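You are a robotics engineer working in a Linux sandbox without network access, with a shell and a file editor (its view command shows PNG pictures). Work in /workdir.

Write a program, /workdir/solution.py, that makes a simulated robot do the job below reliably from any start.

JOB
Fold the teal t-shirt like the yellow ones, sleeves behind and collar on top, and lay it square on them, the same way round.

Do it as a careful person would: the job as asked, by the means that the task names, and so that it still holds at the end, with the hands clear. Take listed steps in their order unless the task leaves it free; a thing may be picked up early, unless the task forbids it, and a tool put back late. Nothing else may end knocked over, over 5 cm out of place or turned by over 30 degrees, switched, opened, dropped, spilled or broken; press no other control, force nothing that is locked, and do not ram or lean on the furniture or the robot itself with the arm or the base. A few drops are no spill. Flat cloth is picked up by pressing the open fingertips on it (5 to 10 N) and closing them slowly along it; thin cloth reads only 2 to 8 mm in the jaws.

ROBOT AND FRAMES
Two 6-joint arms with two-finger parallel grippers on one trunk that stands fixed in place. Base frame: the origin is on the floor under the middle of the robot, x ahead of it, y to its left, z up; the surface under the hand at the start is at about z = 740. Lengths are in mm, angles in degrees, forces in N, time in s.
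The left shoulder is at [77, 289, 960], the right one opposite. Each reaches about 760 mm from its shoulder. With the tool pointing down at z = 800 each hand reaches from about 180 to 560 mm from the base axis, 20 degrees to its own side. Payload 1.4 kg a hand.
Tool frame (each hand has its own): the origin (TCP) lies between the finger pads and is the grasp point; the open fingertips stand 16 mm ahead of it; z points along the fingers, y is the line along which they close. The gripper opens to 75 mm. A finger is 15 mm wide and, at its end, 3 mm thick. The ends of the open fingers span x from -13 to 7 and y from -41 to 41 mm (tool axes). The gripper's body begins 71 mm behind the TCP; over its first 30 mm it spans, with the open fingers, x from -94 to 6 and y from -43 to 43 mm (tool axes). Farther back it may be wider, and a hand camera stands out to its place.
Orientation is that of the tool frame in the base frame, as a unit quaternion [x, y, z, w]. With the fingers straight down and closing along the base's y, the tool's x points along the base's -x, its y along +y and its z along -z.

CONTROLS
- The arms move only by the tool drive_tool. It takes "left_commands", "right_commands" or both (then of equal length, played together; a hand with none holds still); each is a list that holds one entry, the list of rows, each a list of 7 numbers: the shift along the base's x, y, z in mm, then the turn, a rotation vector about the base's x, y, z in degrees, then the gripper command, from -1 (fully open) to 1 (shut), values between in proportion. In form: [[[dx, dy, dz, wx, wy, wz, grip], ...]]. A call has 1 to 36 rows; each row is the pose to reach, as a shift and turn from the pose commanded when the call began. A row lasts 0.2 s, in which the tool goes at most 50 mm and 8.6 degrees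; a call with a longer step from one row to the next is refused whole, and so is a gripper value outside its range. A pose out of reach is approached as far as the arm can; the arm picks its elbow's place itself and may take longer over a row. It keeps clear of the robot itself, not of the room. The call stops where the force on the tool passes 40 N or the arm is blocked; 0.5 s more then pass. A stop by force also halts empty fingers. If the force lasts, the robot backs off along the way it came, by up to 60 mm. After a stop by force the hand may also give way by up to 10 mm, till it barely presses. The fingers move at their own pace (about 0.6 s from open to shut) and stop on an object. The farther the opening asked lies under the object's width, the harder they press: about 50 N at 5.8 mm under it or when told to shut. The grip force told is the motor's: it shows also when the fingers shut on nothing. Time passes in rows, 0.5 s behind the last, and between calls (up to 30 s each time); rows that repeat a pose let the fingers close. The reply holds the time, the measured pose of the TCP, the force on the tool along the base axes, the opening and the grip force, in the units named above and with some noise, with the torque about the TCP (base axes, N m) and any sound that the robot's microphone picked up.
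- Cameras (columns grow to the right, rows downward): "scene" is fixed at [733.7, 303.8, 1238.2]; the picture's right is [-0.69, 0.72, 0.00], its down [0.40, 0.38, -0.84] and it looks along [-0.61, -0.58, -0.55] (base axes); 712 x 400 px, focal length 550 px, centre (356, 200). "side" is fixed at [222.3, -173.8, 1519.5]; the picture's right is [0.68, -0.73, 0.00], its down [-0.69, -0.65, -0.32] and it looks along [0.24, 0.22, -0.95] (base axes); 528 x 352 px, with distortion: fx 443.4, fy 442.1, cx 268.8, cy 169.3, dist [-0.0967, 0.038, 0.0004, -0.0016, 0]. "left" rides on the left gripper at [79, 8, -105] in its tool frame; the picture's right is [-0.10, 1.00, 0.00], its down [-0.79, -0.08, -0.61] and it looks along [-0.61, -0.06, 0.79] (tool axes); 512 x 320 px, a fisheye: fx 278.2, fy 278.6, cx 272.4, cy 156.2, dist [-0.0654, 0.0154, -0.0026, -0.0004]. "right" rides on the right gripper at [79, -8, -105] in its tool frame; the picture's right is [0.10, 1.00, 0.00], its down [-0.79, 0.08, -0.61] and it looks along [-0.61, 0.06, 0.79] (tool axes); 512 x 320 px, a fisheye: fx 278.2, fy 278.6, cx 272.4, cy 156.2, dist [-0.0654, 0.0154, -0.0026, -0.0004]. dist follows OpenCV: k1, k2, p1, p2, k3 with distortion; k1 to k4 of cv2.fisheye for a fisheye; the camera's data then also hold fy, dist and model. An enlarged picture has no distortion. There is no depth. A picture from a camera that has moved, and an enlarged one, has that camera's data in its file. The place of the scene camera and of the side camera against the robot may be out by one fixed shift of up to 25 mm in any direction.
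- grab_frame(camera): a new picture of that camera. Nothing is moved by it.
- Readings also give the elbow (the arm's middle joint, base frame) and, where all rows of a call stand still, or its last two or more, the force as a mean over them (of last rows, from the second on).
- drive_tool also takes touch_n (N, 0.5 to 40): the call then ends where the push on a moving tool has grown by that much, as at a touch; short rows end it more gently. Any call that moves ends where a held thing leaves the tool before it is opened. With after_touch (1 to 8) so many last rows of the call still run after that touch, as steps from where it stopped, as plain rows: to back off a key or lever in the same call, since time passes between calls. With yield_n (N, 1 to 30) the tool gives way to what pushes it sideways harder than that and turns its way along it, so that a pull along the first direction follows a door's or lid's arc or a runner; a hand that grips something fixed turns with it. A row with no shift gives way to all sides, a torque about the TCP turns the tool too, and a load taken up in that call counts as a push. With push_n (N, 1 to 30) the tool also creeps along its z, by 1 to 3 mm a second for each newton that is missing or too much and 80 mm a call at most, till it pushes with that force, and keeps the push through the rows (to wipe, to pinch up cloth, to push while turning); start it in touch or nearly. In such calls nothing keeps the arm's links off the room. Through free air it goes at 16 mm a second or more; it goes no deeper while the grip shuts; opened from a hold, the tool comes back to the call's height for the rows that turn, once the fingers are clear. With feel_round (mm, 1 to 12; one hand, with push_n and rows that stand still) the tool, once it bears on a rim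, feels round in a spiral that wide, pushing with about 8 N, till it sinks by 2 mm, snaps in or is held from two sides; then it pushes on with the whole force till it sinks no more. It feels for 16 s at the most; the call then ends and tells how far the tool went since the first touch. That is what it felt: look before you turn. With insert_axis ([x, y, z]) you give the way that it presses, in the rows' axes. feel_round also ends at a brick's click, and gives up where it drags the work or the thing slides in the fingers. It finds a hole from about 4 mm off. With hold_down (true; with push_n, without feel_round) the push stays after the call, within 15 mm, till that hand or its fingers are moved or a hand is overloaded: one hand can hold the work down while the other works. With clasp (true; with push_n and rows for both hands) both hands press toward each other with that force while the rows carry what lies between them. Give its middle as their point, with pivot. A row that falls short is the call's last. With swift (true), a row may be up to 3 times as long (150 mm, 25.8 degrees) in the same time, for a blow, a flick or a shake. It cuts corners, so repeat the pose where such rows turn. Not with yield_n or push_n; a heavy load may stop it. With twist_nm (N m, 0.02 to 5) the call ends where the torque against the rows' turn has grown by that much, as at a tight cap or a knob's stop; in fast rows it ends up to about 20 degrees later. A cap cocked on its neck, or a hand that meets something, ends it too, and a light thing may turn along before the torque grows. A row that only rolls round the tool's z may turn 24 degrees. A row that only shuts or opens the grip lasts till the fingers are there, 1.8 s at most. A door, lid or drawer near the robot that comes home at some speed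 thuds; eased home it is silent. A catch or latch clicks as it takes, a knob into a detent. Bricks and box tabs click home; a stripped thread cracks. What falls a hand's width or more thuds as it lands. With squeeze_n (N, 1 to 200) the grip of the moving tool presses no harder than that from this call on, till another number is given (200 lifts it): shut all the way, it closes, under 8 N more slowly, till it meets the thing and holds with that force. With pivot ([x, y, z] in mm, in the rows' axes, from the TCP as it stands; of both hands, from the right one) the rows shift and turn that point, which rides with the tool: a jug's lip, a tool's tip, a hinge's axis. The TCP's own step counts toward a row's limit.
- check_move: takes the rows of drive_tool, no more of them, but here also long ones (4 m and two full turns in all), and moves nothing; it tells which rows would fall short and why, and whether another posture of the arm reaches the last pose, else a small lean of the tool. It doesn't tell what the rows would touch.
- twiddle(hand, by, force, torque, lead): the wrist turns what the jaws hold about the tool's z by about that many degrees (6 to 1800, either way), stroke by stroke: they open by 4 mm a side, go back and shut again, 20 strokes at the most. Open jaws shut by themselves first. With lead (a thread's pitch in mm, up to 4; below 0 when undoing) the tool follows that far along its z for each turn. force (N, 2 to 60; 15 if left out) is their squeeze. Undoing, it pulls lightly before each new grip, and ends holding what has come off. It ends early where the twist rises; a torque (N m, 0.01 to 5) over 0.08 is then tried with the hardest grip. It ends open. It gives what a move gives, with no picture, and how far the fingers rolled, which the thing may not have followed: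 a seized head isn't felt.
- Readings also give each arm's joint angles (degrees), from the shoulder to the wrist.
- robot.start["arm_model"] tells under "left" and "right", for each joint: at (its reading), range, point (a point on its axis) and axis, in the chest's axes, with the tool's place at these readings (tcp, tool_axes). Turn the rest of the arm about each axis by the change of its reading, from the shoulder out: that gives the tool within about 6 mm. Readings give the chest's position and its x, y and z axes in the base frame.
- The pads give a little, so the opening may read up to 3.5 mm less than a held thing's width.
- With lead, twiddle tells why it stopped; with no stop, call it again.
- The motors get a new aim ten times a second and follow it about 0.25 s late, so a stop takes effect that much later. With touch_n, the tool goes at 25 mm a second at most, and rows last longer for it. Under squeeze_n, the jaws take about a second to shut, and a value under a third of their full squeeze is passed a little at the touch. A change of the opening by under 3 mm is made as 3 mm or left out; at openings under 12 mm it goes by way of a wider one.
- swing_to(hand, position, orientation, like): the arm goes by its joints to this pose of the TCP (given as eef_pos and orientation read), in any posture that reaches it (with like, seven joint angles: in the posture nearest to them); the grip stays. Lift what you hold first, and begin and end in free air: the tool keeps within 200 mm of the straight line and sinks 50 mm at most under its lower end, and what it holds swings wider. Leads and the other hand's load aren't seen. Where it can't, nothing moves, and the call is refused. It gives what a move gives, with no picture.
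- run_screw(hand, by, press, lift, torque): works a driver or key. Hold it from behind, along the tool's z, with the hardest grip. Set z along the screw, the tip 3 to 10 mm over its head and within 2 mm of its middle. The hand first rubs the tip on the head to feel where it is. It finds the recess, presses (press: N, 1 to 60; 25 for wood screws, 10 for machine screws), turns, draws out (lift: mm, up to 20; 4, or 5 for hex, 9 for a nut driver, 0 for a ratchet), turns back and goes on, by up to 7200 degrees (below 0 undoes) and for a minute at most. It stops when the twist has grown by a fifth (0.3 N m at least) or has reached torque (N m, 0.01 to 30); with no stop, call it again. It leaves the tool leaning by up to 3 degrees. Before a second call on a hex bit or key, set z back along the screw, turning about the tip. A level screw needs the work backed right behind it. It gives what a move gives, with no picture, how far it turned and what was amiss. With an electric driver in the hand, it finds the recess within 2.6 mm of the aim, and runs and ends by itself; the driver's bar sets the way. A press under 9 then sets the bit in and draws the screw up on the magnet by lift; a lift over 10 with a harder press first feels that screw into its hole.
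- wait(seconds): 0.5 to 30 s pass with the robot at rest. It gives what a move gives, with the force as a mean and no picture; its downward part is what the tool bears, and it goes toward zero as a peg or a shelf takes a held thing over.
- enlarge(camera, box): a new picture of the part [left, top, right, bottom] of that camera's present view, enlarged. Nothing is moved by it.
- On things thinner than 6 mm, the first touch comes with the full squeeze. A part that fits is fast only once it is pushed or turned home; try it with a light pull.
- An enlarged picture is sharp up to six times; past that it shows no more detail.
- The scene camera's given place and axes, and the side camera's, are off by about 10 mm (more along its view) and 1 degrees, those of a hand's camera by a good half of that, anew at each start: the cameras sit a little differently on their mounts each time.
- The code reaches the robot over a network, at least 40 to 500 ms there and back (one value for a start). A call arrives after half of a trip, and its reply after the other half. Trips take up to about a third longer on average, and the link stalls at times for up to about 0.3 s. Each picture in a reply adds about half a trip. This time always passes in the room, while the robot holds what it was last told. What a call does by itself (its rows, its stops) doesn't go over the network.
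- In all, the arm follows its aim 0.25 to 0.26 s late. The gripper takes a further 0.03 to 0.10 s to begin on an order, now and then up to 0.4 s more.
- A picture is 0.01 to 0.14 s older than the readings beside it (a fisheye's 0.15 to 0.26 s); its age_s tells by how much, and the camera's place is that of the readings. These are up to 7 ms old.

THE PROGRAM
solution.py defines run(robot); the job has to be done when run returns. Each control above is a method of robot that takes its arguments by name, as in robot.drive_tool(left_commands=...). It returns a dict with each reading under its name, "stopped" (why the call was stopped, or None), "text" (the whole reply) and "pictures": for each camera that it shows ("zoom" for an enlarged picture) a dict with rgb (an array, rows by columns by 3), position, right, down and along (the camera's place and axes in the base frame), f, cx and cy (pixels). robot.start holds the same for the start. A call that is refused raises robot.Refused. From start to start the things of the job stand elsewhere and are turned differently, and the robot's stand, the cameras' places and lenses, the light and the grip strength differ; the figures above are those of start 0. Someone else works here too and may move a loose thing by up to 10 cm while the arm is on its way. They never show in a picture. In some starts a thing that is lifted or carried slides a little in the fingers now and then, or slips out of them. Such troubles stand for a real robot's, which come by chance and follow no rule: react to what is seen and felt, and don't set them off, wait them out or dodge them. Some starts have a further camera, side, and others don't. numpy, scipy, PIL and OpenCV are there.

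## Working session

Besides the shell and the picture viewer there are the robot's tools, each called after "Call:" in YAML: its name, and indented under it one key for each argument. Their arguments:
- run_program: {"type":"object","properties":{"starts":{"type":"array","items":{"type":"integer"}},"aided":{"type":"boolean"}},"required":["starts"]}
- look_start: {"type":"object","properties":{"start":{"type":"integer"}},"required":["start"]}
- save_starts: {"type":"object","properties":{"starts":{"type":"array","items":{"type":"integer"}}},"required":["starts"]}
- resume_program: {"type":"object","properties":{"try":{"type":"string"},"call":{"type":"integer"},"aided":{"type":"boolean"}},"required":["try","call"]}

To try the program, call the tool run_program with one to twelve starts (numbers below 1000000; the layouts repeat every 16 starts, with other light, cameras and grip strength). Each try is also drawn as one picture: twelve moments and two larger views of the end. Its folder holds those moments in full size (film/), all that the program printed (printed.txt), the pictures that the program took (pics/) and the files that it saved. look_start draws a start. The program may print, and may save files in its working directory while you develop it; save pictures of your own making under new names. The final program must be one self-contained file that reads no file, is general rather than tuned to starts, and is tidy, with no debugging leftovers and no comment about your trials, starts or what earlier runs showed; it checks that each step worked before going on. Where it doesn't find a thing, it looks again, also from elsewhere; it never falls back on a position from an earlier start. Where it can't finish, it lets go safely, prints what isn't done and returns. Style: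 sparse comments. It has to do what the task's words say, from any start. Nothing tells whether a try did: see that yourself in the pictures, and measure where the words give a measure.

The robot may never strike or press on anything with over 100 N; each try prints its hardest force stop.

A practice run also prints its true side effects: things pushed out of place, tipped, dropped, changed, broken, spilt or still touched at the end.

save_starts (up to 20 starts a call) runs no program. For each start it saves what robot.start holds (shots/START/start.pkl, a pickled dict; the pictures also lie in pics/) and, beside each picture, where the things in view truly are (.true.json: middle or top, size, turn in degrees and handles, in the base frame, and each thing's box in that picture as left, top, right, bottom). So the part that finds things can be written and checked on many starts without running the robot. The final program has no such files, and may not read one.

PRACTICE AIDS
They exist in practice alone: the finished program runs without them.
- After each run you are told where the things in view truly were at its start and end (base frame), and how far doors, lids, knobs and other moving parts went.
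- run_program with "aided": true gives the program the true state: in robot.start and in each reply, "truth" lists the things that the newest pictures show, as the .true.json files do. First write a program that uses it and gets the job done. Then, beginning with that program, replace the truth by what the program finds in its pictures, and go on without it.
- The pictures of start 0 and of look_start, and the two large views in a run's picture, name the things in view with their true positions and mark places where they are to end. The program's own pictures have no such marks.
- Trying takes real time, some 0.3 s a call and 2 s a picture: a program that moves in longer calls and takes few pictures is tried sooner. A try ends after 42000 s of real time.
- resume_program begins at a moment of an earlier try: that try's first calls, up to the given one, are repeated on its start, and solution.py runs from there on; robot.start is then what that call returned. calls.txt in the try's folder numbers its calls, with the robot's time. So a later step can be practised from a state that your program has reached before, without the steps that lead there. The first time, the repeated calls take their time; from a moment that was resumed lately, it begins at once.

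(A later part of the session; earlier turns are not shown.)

View /tmp/m.png

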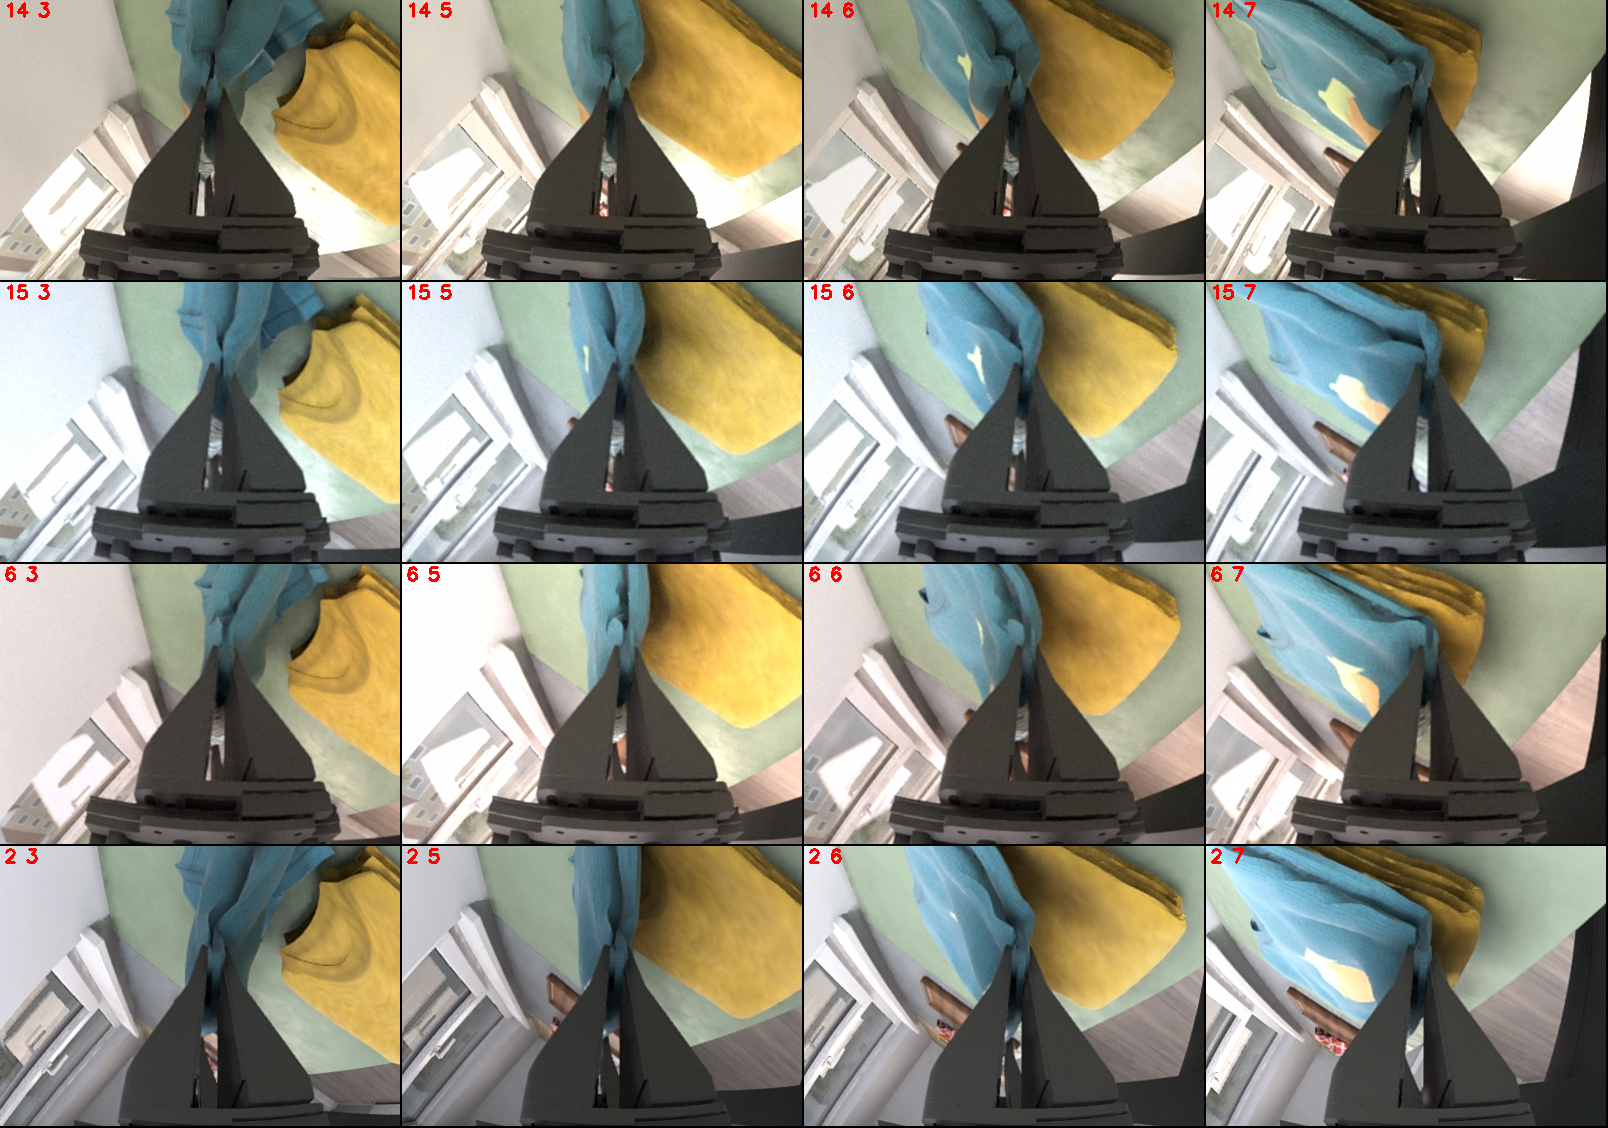

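```bash
cd /workdir/dev; ls; wc -l src/*; cat src/d_job.py
```

```text
ana.py
build.sh
cal.py
cal2.py
cal3.py
cal4.py
cal5.py
cal6.py
cal7.py
cam.py
col.py
dry.py
dry2.py
e1.py
e2.py
e3.py
e4.py
e5.py
e6.py
ed.py
kin.py
lib0.py
lib1.py
mkvar.py
mont.py
src
src_010
src_012
src_014
t_a.py
t_b.py
t_c.py
t_cal.py
t_d.py
t_e.py
t_f.py
t_f2.py
t_g.py
t_h.py
t_k.py
t_p1.py
t_p2.py
t_prep.py
t_r.py
t_s.py
t_s2.py
t_sc.py
t_util.py
tops.py
vis.py
  220 src/a_base.py
  132 src/b_find.py
  117 src/c_move.py
  376 src/d_job.py
    2 src/variants.py
   62 src/z_dev.py
  909 total
CLOTH = 4.0
FOLD_GRIPS = {'left': 402.0, 'right': 30.0}
NEAR_FOLD, FAR_FOLD = (84.0, 96.0), (86.0, 98.0)
RISE = [(0.12, 0.2), (0.22, 0.46), (0.48, 0.76)]
FOLD_JAWS = 48.0
CROSS_FOLD, CROSS_GRIP, CROSS_JAWS, CROSS_SKEW = 218.0, 62.0, 65.0, -2.5
CARRY_OUT, CARRY_BACK = 110.0, 145.0
LAY_END = -85.0
STEER_RADIUS = 200.0
PILE_SIDE, PILE_TAPER = 96.0, 4.0
SLIDE_PUSH, PINCH_PUSH = 4.5, 4.0
STRETCH = 1.025


def fold_line(ends, u):
    """How far from the middle a side fold lies at u, given that at the hem's grip and at the shoulder's."""
    return np.interp(u, sorted(FOLD_GRIPS.values()), ends)


def steered(frame, turn, way):
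    """Where the pile gets to on an arc that turns it, pushed along (way 1) or against (-1) its v."""
    pivot = -way * np.sign(turn) * STEER_RADIUS
    return frame.moved(pivot, 0, turn).moved(-pivot)


def clear_of(pile, shirt, middle, gap):
    """The middle, shifted left until the shirt keeps this gap from the pile."""
    yellow = pile.frame.world(FOLDED)
    while True:
        teal = middle.moved(-MIDDLE).world(shirt.outline())
        if min(distance(teal, yellow).min(), distance(yellow, teal).min()) >= gap:
            return middle
        middle = Frame(*middle.place + [0, 3], middle.yaw)


class Job:
    def __init__(self, robot):
        self.hands = Hands(robot)
        self.shirt = self.pile = self.home = None

    def run(self):
        self.survey()
        start = self.shirt.middle().place
        work_x = 465 + 0.3 * max(0, start[0] - 472)
        self.turn_across(Frame(work_x, start[1] + 35, 90))
        self.fold_near_side()
        self.fold_far_side()
        self.turn_back(Frame(work_x - 5, min(140, start[1] + 180), 0))
        self.fetch_pile()
        self.lay_on_pile()
        self.check_stack()
        self.return_pile()

    def go(self, paths, pace=42):
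        if not self.hands.move(paths, pace):
            raise Trouble(f"an arm did not get through ({self.hands.reading['stopped'] or 'it fell short'})")

    # Looking

    def survey(self):
        """Finds shirt and pile, and learns from the shirt's outline where the hands truly are."""
        hands = self.hands
        views = [View(hands.reading['pictures'][hand], hands.arms[hand], hands.joints(hand)) for hand in HANDS]
        for _ in range(3):
            shirt = best_match(Shirt(Frame(0, 0, 0)), views[-2:])
            y0 = np.clip(shirt.middle().place[1], -120, 120) / 2
            for x, y, z, yaw, tilt in [(330, 150, 840, 0, 0), (350, 130, 835, 60, 0), (560, 120, 830, -35, 25),
                                       (450, 150, 835, -90, 25), (300, 130, 850, -90, 0), (400, 180, 960, -80, 5)]:
                self.pose_for_picture(both(lambda hand: Stop(
                    np.array([x, y0 + SIDE[hand] * y, z]), hand_axes(SIDE[hand] * yaw, tilt), 75)))
                views += hands.views()
            self.shirt = calibrate(hands.arms.values(), views, best_match(shirt, views[-2:] + views[:2]))
            if self.shirt.match > 0.7:
                break
            for arm in hands.arms.values():
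                arm.fault[:] = 0
            views = hands.views()
        else:
            raise Trouble('no teal shirt lying open was found')
        self.pile = best_match(Pile(Frame(380, -340, 0)), views[1::2])
        if self.pile.match < 0.7:
            self.pile = self.find_pile()

    def pose_for_picture(self, stops):
        self.hands.anchor()
        self.go({hand: [stop, Stop(stop.tip)] for hand, stop in stops.items()})

    def find(self, thing, name, stances):
        """Looks from one stance after another until the thing's outline is matched."""
        views = []
        for stance in stances:
            self.pose_for_picture(stance)
            views += self.hands.views(stance)
            found = thing.seen(views)
            if found.match < 0.6:
                found = max(found, best_match(thing, views), key=lambda t: t.match)
            if found.match >= 0.75:
                break
        if found.match < 0.45:
            raise Trouble(f'{name} is not seen as it should lie')
        return found

    def stances(self, middle, apart):
        x, y = middle.place
        return [both(lambda hand: Stop(np.array([x - back, y + SIDE[hand] * apart, z]),
                                       hand_axes(-SIDE[hand] * yaw), 75))
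                for back, z, yaw in [(35, 960, 80), (70, 990, 45), (50, 1000, 0)]]

    def find_shirt(self, name):
        middle = self.shirt.middle()
        apart = 125 + 60 * abs(np.sin(np.radians(middle.yaw)))
        self.shirt = self.find(self.shirt, name, self.stances(middle, apart))

    def find_pile(self):
        x, y = self.pile.frame.place
        stances = [{'right': Stop(np.array([max(x + ahead, 290), y + aside, 975]), hand_axes(yaw), 75)}
                   for ahead, aside, yaw in [(-70, -10, 0), (-20, -130, 70), (-40, 90, -50)]]
        return self.find(self.pile, 'the yellow pile', stances)

    def hover(self, thing, spots, find_again):
        """Brings the hands over their spots on a thing, following it if it is no longer where it was seen."""
        for looks_left in (2, 1, 0):
            stops = spots(thing)
            self.pose_for_picture({hand: stop._replace(tip=stop.tip + 85 * UP) for hand, stop in stops.items()})
            again = thing.seen(self.hands.views(stops), (12, 4))
            shift = max(np.linalg.norm(stop.tip - stops[hand].tip) for hand, stop in spots(again).items())
            if not looks_left or again.match > 0.5 and shift < 12:
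                return thing
            thing = find_again()

    def hover_over_shirt(self, spots):
        def find_again():
            self.find_shirt('the shirt')
            return self.shirt

        self.shirt = self.hover(self.shirt, spots, find_again)
        return spots(self.shirt)

    # Handling cloth

    def level(self, hand, tip, tool, jaws):
        return Stop(tip, self.hands.arms[hand].leaned(tip, tool, level=True), jaws)

    def press(self, spots, push):
        self.go({hand: [stop._replace(tip=stop.tip + 14 * UP), Stop(stop.tip + 4 * UP),
                        Stop(stop.tip, rows=2, push=push / 2), Stop(stop.tip - UP, rows=2, push=push)]
                 for hand, stop in spots.items()})

    def pinch(self, spots_on, drift):
        """Presses both hands on the cloth and gathers a ridge of it between the fingers of each."""
        hands = self.hands
        for push in PINCH_PUSH + np.array([0, 2, 4, 4]):
            self.press(self.hover_over_shirt(spots_on), push)
            self.go(both(lambda hand: [Stop(hands.goal(hand).tip + drift, jaws=0, rows=5, push=push),
                                       Stop(hands.goal(hand).tip + drift, push=push / 2)]))
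            if self.holding():
                return
            self.let_go()
            self.find_shirt('the shirt')
        raise Trouble('the cloth could not be pinched')

    def holding(self):
        return all(1.5 < self.hands.width(hand) < 20 for hand in HANDS)

    def let_go(self, jaws=25):
        def path(hand):
            tip, tool = self.hands.goal(hand)[:2]
            back = -tool[:, 2]
            return [Stop(tip + 2 * back, jaws=max(jaws, self.hands.width(hand))), Stop(tip + 5 * back, rows=2),
                    Stop(tip + 40 * back), Stop(tip + 40 * back + 60 * UP, tool)]

        self.hands.move(both(path))

    def slide(self, goal, grips, height, lateness):
        """Turns and shifts the shirt on the table, held taut under both hands."""
        def spots(middle, share=0):
            stretch = 1 + (STRETCH - 1) * min(1, 4 * share)
            return {hand: self.level(hand, middle(u * stretch, v * stretch, height),
                                     hand_axes(middle.yaw + yaw), 75) for hand, (u, v, yaw) in grips.items()}

        self.press(self.hover_over_shirt(lambda shirt: spots(shirt.middle())), SLIDE_PUSH)
        start = self.shirt.middle()
        turn = goal.yaw - start.yaw
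        goal = clear_of(self.pile, self.shirt, goal, 25)
        course = []
        for share in np.linspace(0, 1, 3 + int(abs(turn) / 8.5))[1:]:
            place = start.place + (goal.place - start.place) * [share, share ** lateness]
            middle = Frame(*place, start.yaw + share * turn * 1.03)
            course.append(spots(clear_of(self.pile, self.shirt, middle, 10 * min(1, 3 * share)), share))
        self.go(both(lambda hand: [stops[hand]._replace(push=SLIDE_PUSH) for stops in course] + [
            course[-1][hand]._replace(rows=2), course[-1][hand]._replace(tip=course[-1][hand].tip + 60 * UP)]), 30)
        self.shirt = self.shirt.put(goal)

    def bring_shirt(self, goal, name, *how):
        for _ in range(3):
            self.slide(goal, *how)
            self.find_shirt(name)
            middle = self.shirt.middle()
            if abs(middle.yaw - goal.yaw) < 10 and np.linalg.norm(middle.place - goal.place) < 45:
                return
        raise Trouble(f'{name} could not be turned')

    def turn_across(self, goal):
        grips = {'left': (110, 115, -35), 'right': (-120, -115, -35)}
        self.bring_shirt(goal, 'the open shirt', grips, CLOTH, 1)

    def turn_back(self, goal):
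        grips = {'left': (110, 42, -30), 'right': (-145, -44, -32)}
        self.bring_shirt(goal, 'the narrowed shirt', grips, CLOTH + 3, 3)

    def fold_spots(self, ends, side):
        def spots(shirt):
            return {hand: self.level(hand, shirt.frame(u, side * fold_line(ends, u), CLOTH),
                                     hand_axes(shirt.frame.yaw - 90 - 90 * SIDE[hand]), FOLD_JAWS)
                    for hand, u in FOLD_GRIPS.items()}

        return spots

    def fold(self, frame, course, pace):
        """Carries the pinched line along course(u), a list of v, height and lean."""
        def path(hand):
            u, tool = FOLD_GRIPS[hand], hand_axes(frame.yaw - 90 - 90 * SIDE[hand])
            return [Stop(frame(u + 3 * SIDE[hand], v, height), spin(frame.axes[:, 0] * lean) @ tool)
                    for v, height, lean in course(u)]

        self.go(both(path), pace)
        if not self.holding():
            raise Trouble('the shirt slipped from the fingers')

    def fold_near_side(self):
        """Lifts the near side till its sleeve hangs free, then lays it down so that the flap trails in under it."""
        self.pinch(self.fold_spots(NEAR_FOLD, 1), -UP)
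        frame = Frame(295 + np.mean(NEAR_FOLD), self.shirt.middle().place[1], 90).moved(-MIDDLE)

        def rise(u):
            v = fold_line(NEAR_FOLD, u)
            return [(frame.local(self.shirt.frame(u, v))[1] - 15, 35, 0), (v - 250, 188, -30)]

        self.fold(frame, rise, 24)
        self.fold(frame, lambda u: [(fold_line(NEAR_FOLD, u) - back, height, -30)
                                    for back, height in [(205, 160), (25, 28), (0, 12)]], 24)
        self.let_go()
        self.shirt = Shirt(frame, [fold_line(NEAR_FOLD, Shirt.STATIONS), [Shirt.OPEN] * 3])
        self.find_shirt('the shirt with one side folded')

    def fold_far_side(self):
        """Stands the shirt up over its near fold, then lays it back so that the far flap trails in under it."""
        self.pinch(self.fold_spots(FAR_FOLD, -1), self.shirt.frame.axes[:, 1] * FOLD_JAWS / 2)

        def in_widths(*places):
            def course(u):
                far, width = fold_line(FAR_FOLD, u), fold_line(FAR_FOLD, u) + fold_line(NEAR_FOLD, u) - 5
                return [(back * width - far, height * width, lean) for back, height, lean in places]

            return course

        self.fold(self.shirt.frame, in_widths(*[(*r, 0) for r in RISE], (0.91, 0.97, 0)), 24)
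        self.fold(self.shirt.frame, in_widths((0.71, 0.8, 0), (0.34, 0.4, 6), (0.09, 0.155, 8), (0.01, 0.068, 8)), 24)
        self.let_go()
        self.shirt = Shirt(self.shirt.frame, [self.shirt.edges[0], fold_line(FAR_FOLD, Shirt.STATIONS)])
        self.find_shirt('the shirt with both sides folded')

    def cross_stop(self, hand, frame, height, lean, half=CROSS_GRIP):
        tool = frame.axes @ spin([0, -lean, 0]) @ hand_axes(-90 * SIDE[hand], 25)
        return Stop(frame(0, SIDE[hand] * half, height), tool)

    def lay_on_pile(self):
        """Lifts the narrowed shirt by its middle and draws it, doubled, onto the pile from behind."""
        def spots(shirt):
            line = shirt.middle().moved(CROSS_FOLD - MIDDLE, 0, CROSS_SKEW)
            return both(lambda hand: self.cross_stop(hand, line, CLOTH + 4, 0)._replace(jaws=CROSS_JAWS))

        self.pinch(spots, 3 * self.shirt.frame.axes[:, 0])
        line = self.shirt.middle().moved(CROSS_FOLD - MIDDLE)
        end = self.pile.frame.moved(LAY_END, 0, 0.15 * (self.pile.frame.yaw - line.yaw))
        far = min(375, (700 - end.place[0]) / end.axes[0, 0])
        ahead = max(155, line.local(end(far))[0] - 10)
        lean = np.clip((min(end(0, v)[0] for v in (-CROSS_GRIP, CROSS_GRIP)) - 225) / 1.7, 0, 25)
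        top = 2 * LAYER
        self.carry([(line.moved(10, 0, CROSS_SKEW), 30, 0), (line.moved(ahead / 2), 0.6 * CARRY_OUT, 25),
                    (line.moved(ahead), CARRY_OUT, 42), (end.moved(far), CARRY_OUT, 45)], 24)
        self.carry([(end.moved(280), CARRY_BACK, 40), (end.moved(220), CARRY_BACK, 35)], 18)
        self.carry([(end.moved(110), CARRY_BACK, 35), (end.moved(55), top + 70, lean + 5),
                    (end.moved(15), top + 35, lean + 3), (end, top + 24, lean)], 14)
        self.let_go(35)

    def carry(self, course, pace):
        self.go(both(lambda hand: [self.cross_stop(hand, *place, CROSS_GRIP + 3) for place in course]), pace)
        if not self.holding():
            raise Trouble('the shirt slipped from the fingers')

    def check_stack(self):
        self.pose_for_picture(self.stances(self.pile.frame, 125)[0])
        self.pile = self.pile.with_shirt(self.hands.views())

    # Moving the pile

    def park_left(self):
        self.go({'left': [Stop(np.array([330, 300, 950.0]), hand_axes(-60, 10), 75)]})

    def push(self, way, turn=0.0, length=0.0):
        """Pushes the pile by its side, with the open fingers of the right hand, along an arc or straight."""
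        hands = self.hands
        along, jaws = (52 * way * np.sign(turn), 55) if turn else (-3, 75)

        def stop(frame, gap, height=12):
            return Stop(frame(along, -way * (PILE_SIDE + gap), height),
                        hand_axes(frame.yaw - (90 + PILE_TAPER) * way, -10), jaws)

        def find_again():
            self.pile = self.find_pile()
            return self.pile

        self.pile = self.hover(self.pile, lambda pile: {'right': stop(pile.frame, 30, 50)}, find_again)
        start = self.pile.frame
        self.home = self.home or start
        self.go({'right': [stop(start, 32, 45), stop(start, 32, 13)._replace(rows=3), stop(start, 23)._replace(rows=3)]})
        if hands.tip('right')[2] > TABLE + 25:
            raise Trouble('something lies beside the pile')
        turn -= 1.5 * np.sign(turn)
        course = [steered(start, share * turn, way).moved(0, share * way * length) for share in np.linspace(0, 1, 5)]
        end = course[-1]
        hands.move({'right': [stop(frame, 0) for frame in course] + [stop(end, 0), stop(end, 25)]}, 18)
        self.go({'right': [Stop(hands.goal('right').tip + 130 * UP, hands.goal('right').tool)]})
        self.pile = self.pile.put(end)
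        find_again()

    def steer_pile(self, goal, slack, square):
        """Pushes the pile to within slack of the goal along x; with square, to the goal's heading too."""
        way = np.sign(goal.place[1] - self.pile.frame.place[1])
        for _ in range(7):
            pile = self.pile.frame

            def left_after(turn):
                bend = steered(pile, turn, way)
                target = steered(goal, bend.yaw - goal.yaw, -way) if square else goal
                return bend.local(target.place) * [1, way]

            def cost(turn):
                miss, length = left_after(turn)
                return max(0, abs(miss) - slack) + 0.5 * abs(turn) + 3 * max(0, -length)

            turn = min([0] + [t for t in range(-30, 31) if abs(t) >= 5 and -13 <= pile.yaw + t <= 22], key=cost)
            length, skew = left_after(0)[1], goal.yaw - pile.yaw
            if turn:
                self.push(way, turn=turn)
            elif length > 15:
                self.push(way, length=length / 2 if square and length > 190 else length)
            elif square and abs(skew) > 5 and length > -25:
                self.push(way, turn=skew)
            else:
                break

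    def fetch_pile(self):
        """Brings the pile beside the shirt, where both hands reach over it."""
        self.park_left()
        self.pile = self.find_pile()
        goal = Frame(387, self.shirt.middle().place[1] - 250, 0)
        self.steer_pile(goal, 39, False)
        if abs(self.pile.frame.place[1] - goal.place[1]) > 40:
            raise Trouble('the pile could not be brought within reach')

    def return_pile(self):
        self.park_left()
        self.steer_pile(self.home.moved(-5), 13, True)
        if np.linalg.norm(self.pile.frame.place - self.home.place) > 45:
            raise Trouble('the pile is not back in its place')


def run(robot):
    job = Job(robot)
    try:
        job.run()
    except (Trouble, robot.Refused) as trouble:
        print('Not done:', trouble)
        job.let_go(75)
```

```bash
cd /workdir/dev; cat src/a_base.py src/c_move.py
```

```text
from collections import namedtuple

import cv2
import numpy as np
from scipy.ndimage import map_coordinates
from scipy.optimize import least_squares
from scipy.spatial.transform import Rotation

HANDS = ('left', 'right')
SIDE = {'left': 1, 'right': -1}
TABLE = 740.0
TIP = np.array([0, 0, 16.0])
UP = np.array([0, 0, 1.0])


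def mirrored(half):
    half = np.array(half, float)
    return np.vstack([half, half[-2:0:-1] * [1, -1]])


# Outlines in mm, u towards the collar and v across: the open shirt from its hem, a folded one from its middle.
SHIRT = mirrored([(1, 0), (1, 166.5), (220, 167), (267, 167), (252, 206), (344, 261), (351, 256), (410, 153),
                  (428, 107), (433, 95), (438, 82), (444, 67), (457, 55), (447, 42), (442, 22), (441, 0)])
FOLDED = mirrored([(-111, 0), (-107, 72), (-98, 85), (15, 91.5), (86, 92), (94, 84), (99, 62), (110, 55),
                   (102, 32), (96, 0)])
MIDDLE = 229.0
LAYER = 21.0


class Trouble(Exception):
    """The job cannot go on."""


def spin(vector):
    return cv2.Rodrigues(np.radians(np.array(vector, float)))[0]


def angles(matrix):
    return np.degrees(cv2.Rodrigues(matrix)[0].ravel())


def hand_axes(yaw, tilt=0.0):
    """Fingers down, turned by yaw, with the tips swung away from the camera's side by tilt."""
    return spin([0, 0, yaw]) @ spin([0, 180 - tilt, 0])


class Frame:
    """A place and heading on the table."""

    def __init__(self, x, y, yaw):
        self.place, self.yaw, self.axes = np.array([x, y], float), yaw, spin([0, 0, yaw])

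    def __call__(self, u=0.0, v=0.0, height=0.0):
        return np.r_[self.place, TABLE] + self.axes @ [u, v, height]

    def moved(self, u, v=0.0, turn=0.0):
        return Frame(*self(u, v)[:2], self.yaw + turn)

    def local(self, points):
        return (points[..., :2] - self.place) @ self.axes[:2, :2]

    def world(self, points):
        return points @ self.axes[:2, :2].T + self.place


def distance(points, polygon):
    """Distance of each point from a polygon's edge, negative inside."""
    a, b = polygon, np.roll(polygon, -1, axis=0)
    ab, ap = b - a, points[:, None] - a
    t = np.clip((ap * ab).sum(2) / ((ab * ab).sum(1) + 1e-9), 0, 1)
    gap = np.linalg.norm(ap - t[..., None] * ab, axis=2).min(1)
    across = (a[:, 1] > points[:, 1:]) != (b[:, 1] > points[:, 1:])
    inside = (across & (ap[..., 0] < ab[:, 0] * ap[..., 1] / (ab[:, 1] + 1e-9))).sum(1) % 2
    return np.where(inside, -gap, gap)


class Arm:
    """Kinematics of one arm: where it reads at given joint angles, and where it truly is."""

    JOINTS = [0, 1, 3, 4, 5, 6]
    SAG = np.array([0, 0, -0.5, 4.5, 9.5, 0]) / 1000
    FRICTION = np.array([0.26, 1.05, 0.92, 0.65, 0.7, 0.58])
    DROOP = np.array([0, 0, 0.3, 0, 0, 0])
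    STIFFNESS = np.array([70, 70, 70, 20, 20, 20])
    # Likely size of each fault: joint offsets, shift of the arm, turn and shift of the camera.
    SPREAD = np.array([0.4, 0.3, 0.5, 4, 2, 3.5, 1.5, 1.5, 1.5, 0.45, 0.45, 0.45, 5, 5, 6])

    def __init__(self, model, chest):
        self.zero = np.array(model['at'])[self.JOINTS]
        self.low, self.high = (np.array(model['range'])[self.JOINTS] + [3, -3]).T
        self.low[2] = 38
        self.points = np.array(model['point'])[self.JOINTS] + chest
        self.axes = np.array(model['axis'])[self.JOINTS]
        self.axes /= np.linalg.norm(self.axes, axis=1, keepdims=True)
        self.tool = Rotation.from_matrix(np.array(model['tool_axes']).T).as_matrix()
        self.tip = np.array(model['tcp']) + chest + self.tool @ TIP
        self.fault = np.zeros(len(self.SPREAD))
        ahead = np.array([350, self.points[0, 1], 885])
        tip, _, points, axes = self.chain(self.solve(ahead, hand_axes(0), self.zero, self.chain)[0])
        self.lever = np.radians(np.cross(axes, tip - points).T)

    def chain(self, q):
        turn, shift, points, axes = np.eye(3), np.zeros(3), [], []
        for point, axis, angle in zip(self.points, self.axes, q - self.zero):
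            points.append(turn @ point + shift)
            axes.append(turn @ axis)
            turn = turn @ spin(axis * angle)
            shift = points[-1] - turn @ point
        return turn @ self.tip + shift, turn @ self.tool, np.array(points), np.array(axes)

    def actual(self, q):
        tip, tool, points, axes = self.chain(q)
        out = tip + tool @ [-15, 0, -136] - points
        weight = out[:, 0] * axes[:, 1] - out[:, 1] * axes[:, 0]
        tip, tool, points, axes = self.chain(q + self.fault[:6] + self.SAG * weight)
        shift = self.fault[6:9] + [1, 0, 2.5] - self.lever @ self.fault[:6]
        return tip + shift, tool, points + shift, axes

    def error(self, q):
        """The turn and shift from a place on the hand as read to its true place."""
        (tip, tool), (true_tip, true_tool) = self.chain(q)[:2], self.actual(q)[:2]
        turn = true_tool @ tool.T
        return turn, true_tip - turn @ tip

    def bend(self, q, push):
        """How far each joint has to be driven on for the fingertips to press down with this force."""
        tip, _, points, axes = self.chain(q)
        return np.degrees(-push * np.cross(axes, tip - points)[:, 2] / 1000 / self.STIFFNESS)

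    def solve(self, tip, tool, q, pose_of):
        """Joint angles for a pose, and whether they reach it."""
        last = np.inf
        for _ in range(30):
            at, now, points, axes = pose_of(q)
            miss = np.r_[tip - at, 200 * np.radians(angles(tool @ now.T))]
            size = np.linalg.norm(miss)
            if size < 0.2 or abs(last - size) < 0.05:
                break
            lever = np.vstack([np.cross(axes, at - points).T, 200 * axes.T])
            step = np.degrees(np.linalg.solve(lever.T @ lever + 100 * np.eye(6), lever.T @ miss))
            q, last = np.clip(q + step * min(1, 20 / abs(step).max()), self.low, self.high), size
        return q, size < 1.5

    def leaned(self, tip, tool, level=False):
        """The tool, leaned out or in as far as reach needs; with level, both fingertips stay at one height."""
        out = tip - self.points[0]
        hinge = np.array([out[1], -out[0], 0]) / np.linalg.norm(out[:2])
        if level:
            hinge = tool[:, 1] * np.sign(hinge @ tool[:, 1])
        q = self.zero
        for lean in [*range(0, 70, 3), *range(-3, -30, -3)]:
            q, reached = self.solve(tip, spin(hinge * lean) @ tool, q, self.actual)
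            if reached:
                return spin(hinge * lean) @ tool
        raise Trouble(f'{tip.round()} is out of reach')


class View:
    """A hand camera's picture, sorted into teal, yellow and table pixels."""

    def __init__(self, picture, arm, q):
        self.picture, self.arm, self.q = picture, arm, q
        self.focal = np.array([picture['f'], picture['fy']])
        self.centre = np.array([picture['cx'], picture['cy']]) - 0.5
        self.angles = np.linspace(0, 1.3, 200)
        self.radii = self.angles * (1 + sum(k * self.angles ** (2 * i + 2) for i, k in enumerate(picture['dist'])))
        r, g, b = cv2.split(cv2.GaussianBlur(np.asarray(picture['rgb'], np.float32), (0, 0), 0.9))
        self.light, self.blue, self.green = g, (b - r) / (r + g + b + 30), (2 * g - r - b) / (r + g + b + 30)
        kinds = {'teal': self.blue > 0.055, 'yellow': self.blue < -0.14, 'table': abs(self.blue + 0.035) < 0.075}
        self.mask = {k: cv2.morphologyEx(np.uint8(m & (self.green > 0.04)), cv2.MORPH_OPEN, np.ones((3, 3)))
                     for k, m in kinds.items()}
        self.mask['stack'] = cv2.morphologyEx(self.mask['teal'] | self.mask['yellow'], cv2.MORPH_CLOSE, np.ones((5, 5)))
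        self.place()

    def place(self):
        turn, shift = self.arm.error(self.q)
        axes = np.array([self.picture[k] for k in ('right', 'down', 'along')], float).T
        self.at = turn @ (self.picture['position'] + axes @ self.arm.fault[12:]) + shift
        self.axes = turn @ axes @ spin(self.arm.fault[9:12])

    def rays(self, pixels):
        flat = (pixels - self.centre) / self.focal
        radius = np.linalg.norm(flat, axis=1) + 1e-9
        angle = np.interp(radius, self.radii, self.angles)
        return np.c_[flat * (np.sin(angle) / radius)[:, None], np.cos(angle)]

    def ground(self, rays, height):
        rays = rays @ self.axes.T
        return self.at[:2] + rays[:, :2] * ((TABLE + height - self.at[2]) / np.minimum(rays[:, 2], -0.05))[:, None]

    def area(self, ring):
        return cv2.contourArea(np.float32(self.ground(self.rays(ring), LAYER)))

    def outline(self, colour, most):
        """Rays to the places where a colour borders on the table."""
        mask = self.mask[colour]
        rings = [c[::2, 0] for c in cv2.findContours(mask, cv2.RETR_EXTERNAL, cv2.CHAIN_APPROX_NONE)[0]]
        rings = [ring for ring in rings if len(ring) > 15 and self.area(ring) > 4000]
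        if not rings:
            return np.zeros((0, 3))
        pixels = np.vstack(rings)
        soft = cv2.GaussianBlur(np.float32(mask), (0, 0), 2)
        normal = -np.stack([cv2.Sobel(soft, -1, 1, 0), cv2.Sobel(soft, -1, 0, 1)], -1)[pixels[:, 1], pixels[:, 0]]
        normal /= np.linalg.norm(normal, axis=1, keepdims=True) + 1e-9
        steps = np.arange(-3.5, 4.6, 0.5)
        line = pixels[:, None] + normal[:, None] * steps[:, None]

        def read(image, order):
            return map_coordinates(image, [line[..., 1], line[..., 0]], order=order)

        good = (read(mask, 0)[:, 0] > 0) & read(self.mask['table'], 0)[:, -2:].all(1)
        light = read(self.light, 1)
        good &= (read(self.green, 1).min(1) > 0.035) & (light[:, -1] > 0.55 * light[:, 0])
        blue = read(self.blue, 1)
        share = np.clip((blue - blue[:, -1:]) / (blue[:, :1] - blue[:, -1:] + 1e-9), 0, 1)
        rays = self.rays((pixels + normal * (steps[0] + 0.5 * share.sum(1, keepdims=True) - 0.25))[good])
        rays = rays[(rays @ self.axes.T)[:, 2] < -0.35]
        return rays[np.linspace(0, len(rays) - 1, min(most, len(rays))).astype(int)]


Stop = namedtuple('Stop', 'tip tool jaws rows push', defaults=(None, None, 1, 0.0))


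class Hands:
    """Takes the fingertips through true poses, driving each joint ahead by its friction."""

    def __init__(self, robot):
        self.robot, self.reading = robot, robot.start
        chest = np.array(self.reading['chest position'])
        self.arms = {hand: Arm(self.reading['arm_model'][hand], chest) for hand in HANDS}
        self.jaws = {hand: self.width(hand) for hand in HANDS}
        self.sent, self.q, self.way, self.push, self.last_row = {}, {}, {}, {}, {}
        self.adrift = set()
        for hand in HANDS:
            self.take_over(hand)

    def width(self, hand):
        return self.reading[hand + '_gripper_width']

    def load(self, hand):
        return self.reading[hand + '_contact_force'][2]

    def joints(self, hand):
        return np.array(self.reading[hand + '_joint angles'])[Arm.JOINTS]

    def as_read(self, hand):
        tool = Rotation.from_quat(self.reading[hand + '_orientation']).as_matrix()
        return self.reading[hand + '_eef_pos'] + tool @ TIP, tool

    def tip(self, hand):
        turn, shift = self.arms[hand].error(self.joints(hand))
        return turn @ self.as_read(hand)[0] + shift

    def goal(self, hand):
        return Stop(*self.arms[hand].actual(self.q[hand])[:2], self.jaws[hand], 1, self.push[hand])

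    def take_over(self, hand):
        """Goes on from the measured pose."""
        arm = self.arms[hand]
        self.sent[hand] = self.as_read(hand)
        self.q[hand] = arm.solve(*self.sent[hand], self.joints(hand), arm.chain)[0]
        self.way[hand], self.push[hand] = np.zeros(6), 0.0
        self.last_row[hand] = np.r_[self.q[hand], self.jaws[hand]]

    def views(self, hands=HANDS):
        return [View(self.robot.grab_frame(camera=hand)['pictures'][hand], self.arms[hand], self.joints(hand))
                for hand in hands]

    def plan_leg(self, stops, pace):
        """Rows of joint angles and jaw width that take each hand straight to its stop, together."""
        legs, count = {}, 1
        for hand, stop in stops.items():
            start = self.goal(hand)
            tool = start.tool if stop.tool is None else self.arms[hand].leaned(stop.tip, stop.tool)
            shift, turn = stop.tip - start.tip, angles(tool @ start.tool.T)
            legs[hand] = start, shift, turn, 0 if stop.jaws is None else stop.jaws - start.jaws, stop.push - start.push
            count = max(count, stop.rows, np.linalg.norm(shift) / pace, np.linalg.norm(turn) / 7.5)
        count, rows = int(np.ceil(count)), []
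        for share in np.arange(1, count + 1) / count:
            rows.append({})
            for hand, (start, shift, turn, opening, pushing) in legs.items():
                arm = self.arms[hand]
                q = arm.solve(start.tip + share * shift, spin(share * turn) @ start.tool, self.q[hand], arm.actual)[0]
                self.way[hand] = np.clip(self.way[hand] + (q - self.q[hand]) / 0.25, -1, 1)
                self.q[hand] = q
                self.jaws[hand], self.push[hand] = start.jaws + share * opening, start.push + share * pushing
                ahead = self.way[hand] * arm.FRICTION - arm.DROOP + arm.bend(q, self.push[hand])
                rows[-1][hand] = np.r_[q + ahead, self.jaws[hand]]
        return rows

    def short_rows(self, rows):
        """The rows as poses, split where a step would be too long."""
        poses = []
        for row in rows:
            size = 1.0
            for hand in row:
                (a, tool_a), (b, tool_b) = (self.arms[hand].chain(r[hand][:6])[:2] for r in (self.last_row, row))
                size = max(size, np.linalg.norm(b - a) / 46, np.linalg.norm(angles(tool_b @ tool_a.T)) / 8.3)
            for share in np.linspace(0, 1, int(np.ceil(size)) + 1)[1:]:
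                mixed = {hand: self.last_row[hand] + share * (row[hand] - self.last_row[hand]) for hand in row}
                poses.append({hand: (*self.arms[hand].chain(r[:6])[:2], r[6]) for hand, r in mixed.items()})
            self.last_row.update(row)
        return poses

    def move(self, paths, pace=42):
        """Plays each hand's stops at up to pace mm a row; tells whether the hands got through."""
        rows = [row for stops in zip(*paths.values()) for row in self.plan_leg(dict(zip(paths, stops)), pace)]
        poses = self.short_rows(rows)
        for first in range(0, len(poses), 36):
            part, commands = poses[first:first + 36], {}
            for hand in paths:
                tip, tool = self.sent[hand]
                commands[hand + '_commands'] = [[
                    np.r_[p - r @ TIP - tip + tool @ TIP, angles(r @ tool.T), np.clip(1 - w / 37.5, -1, 1)].tolist()
                    for p, r, w in (pose[hand] for pose in part)]]
                self.sent[hand] = part[-1][hand][:2]
            self.reading = self.robot.drive_tool(**commands)
            if self.reading['stopped'] or any('out of reach' in key for key in self.reading):
                for hand in paths:
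                    self.take_over(hand)
                    self.adrift.add(hand)
                return False
        return True

    def anchor(self):
        """After a call was cut short, makes the robot's commanded pose known again. Only in free air."""
        while self.adrift:
            hand = self.adrift.pop()
            tip, tool = self.sent[hand]
            self.reading = self.robot.swing_to(hand=hand, position=(tip - tool @ TIP).tolist(),
                                               orientation=Rotation.from_matrix(tool).as_quat().tolist())


def both(path):
    return {hand: path(hand) for hand in HANDS}
```

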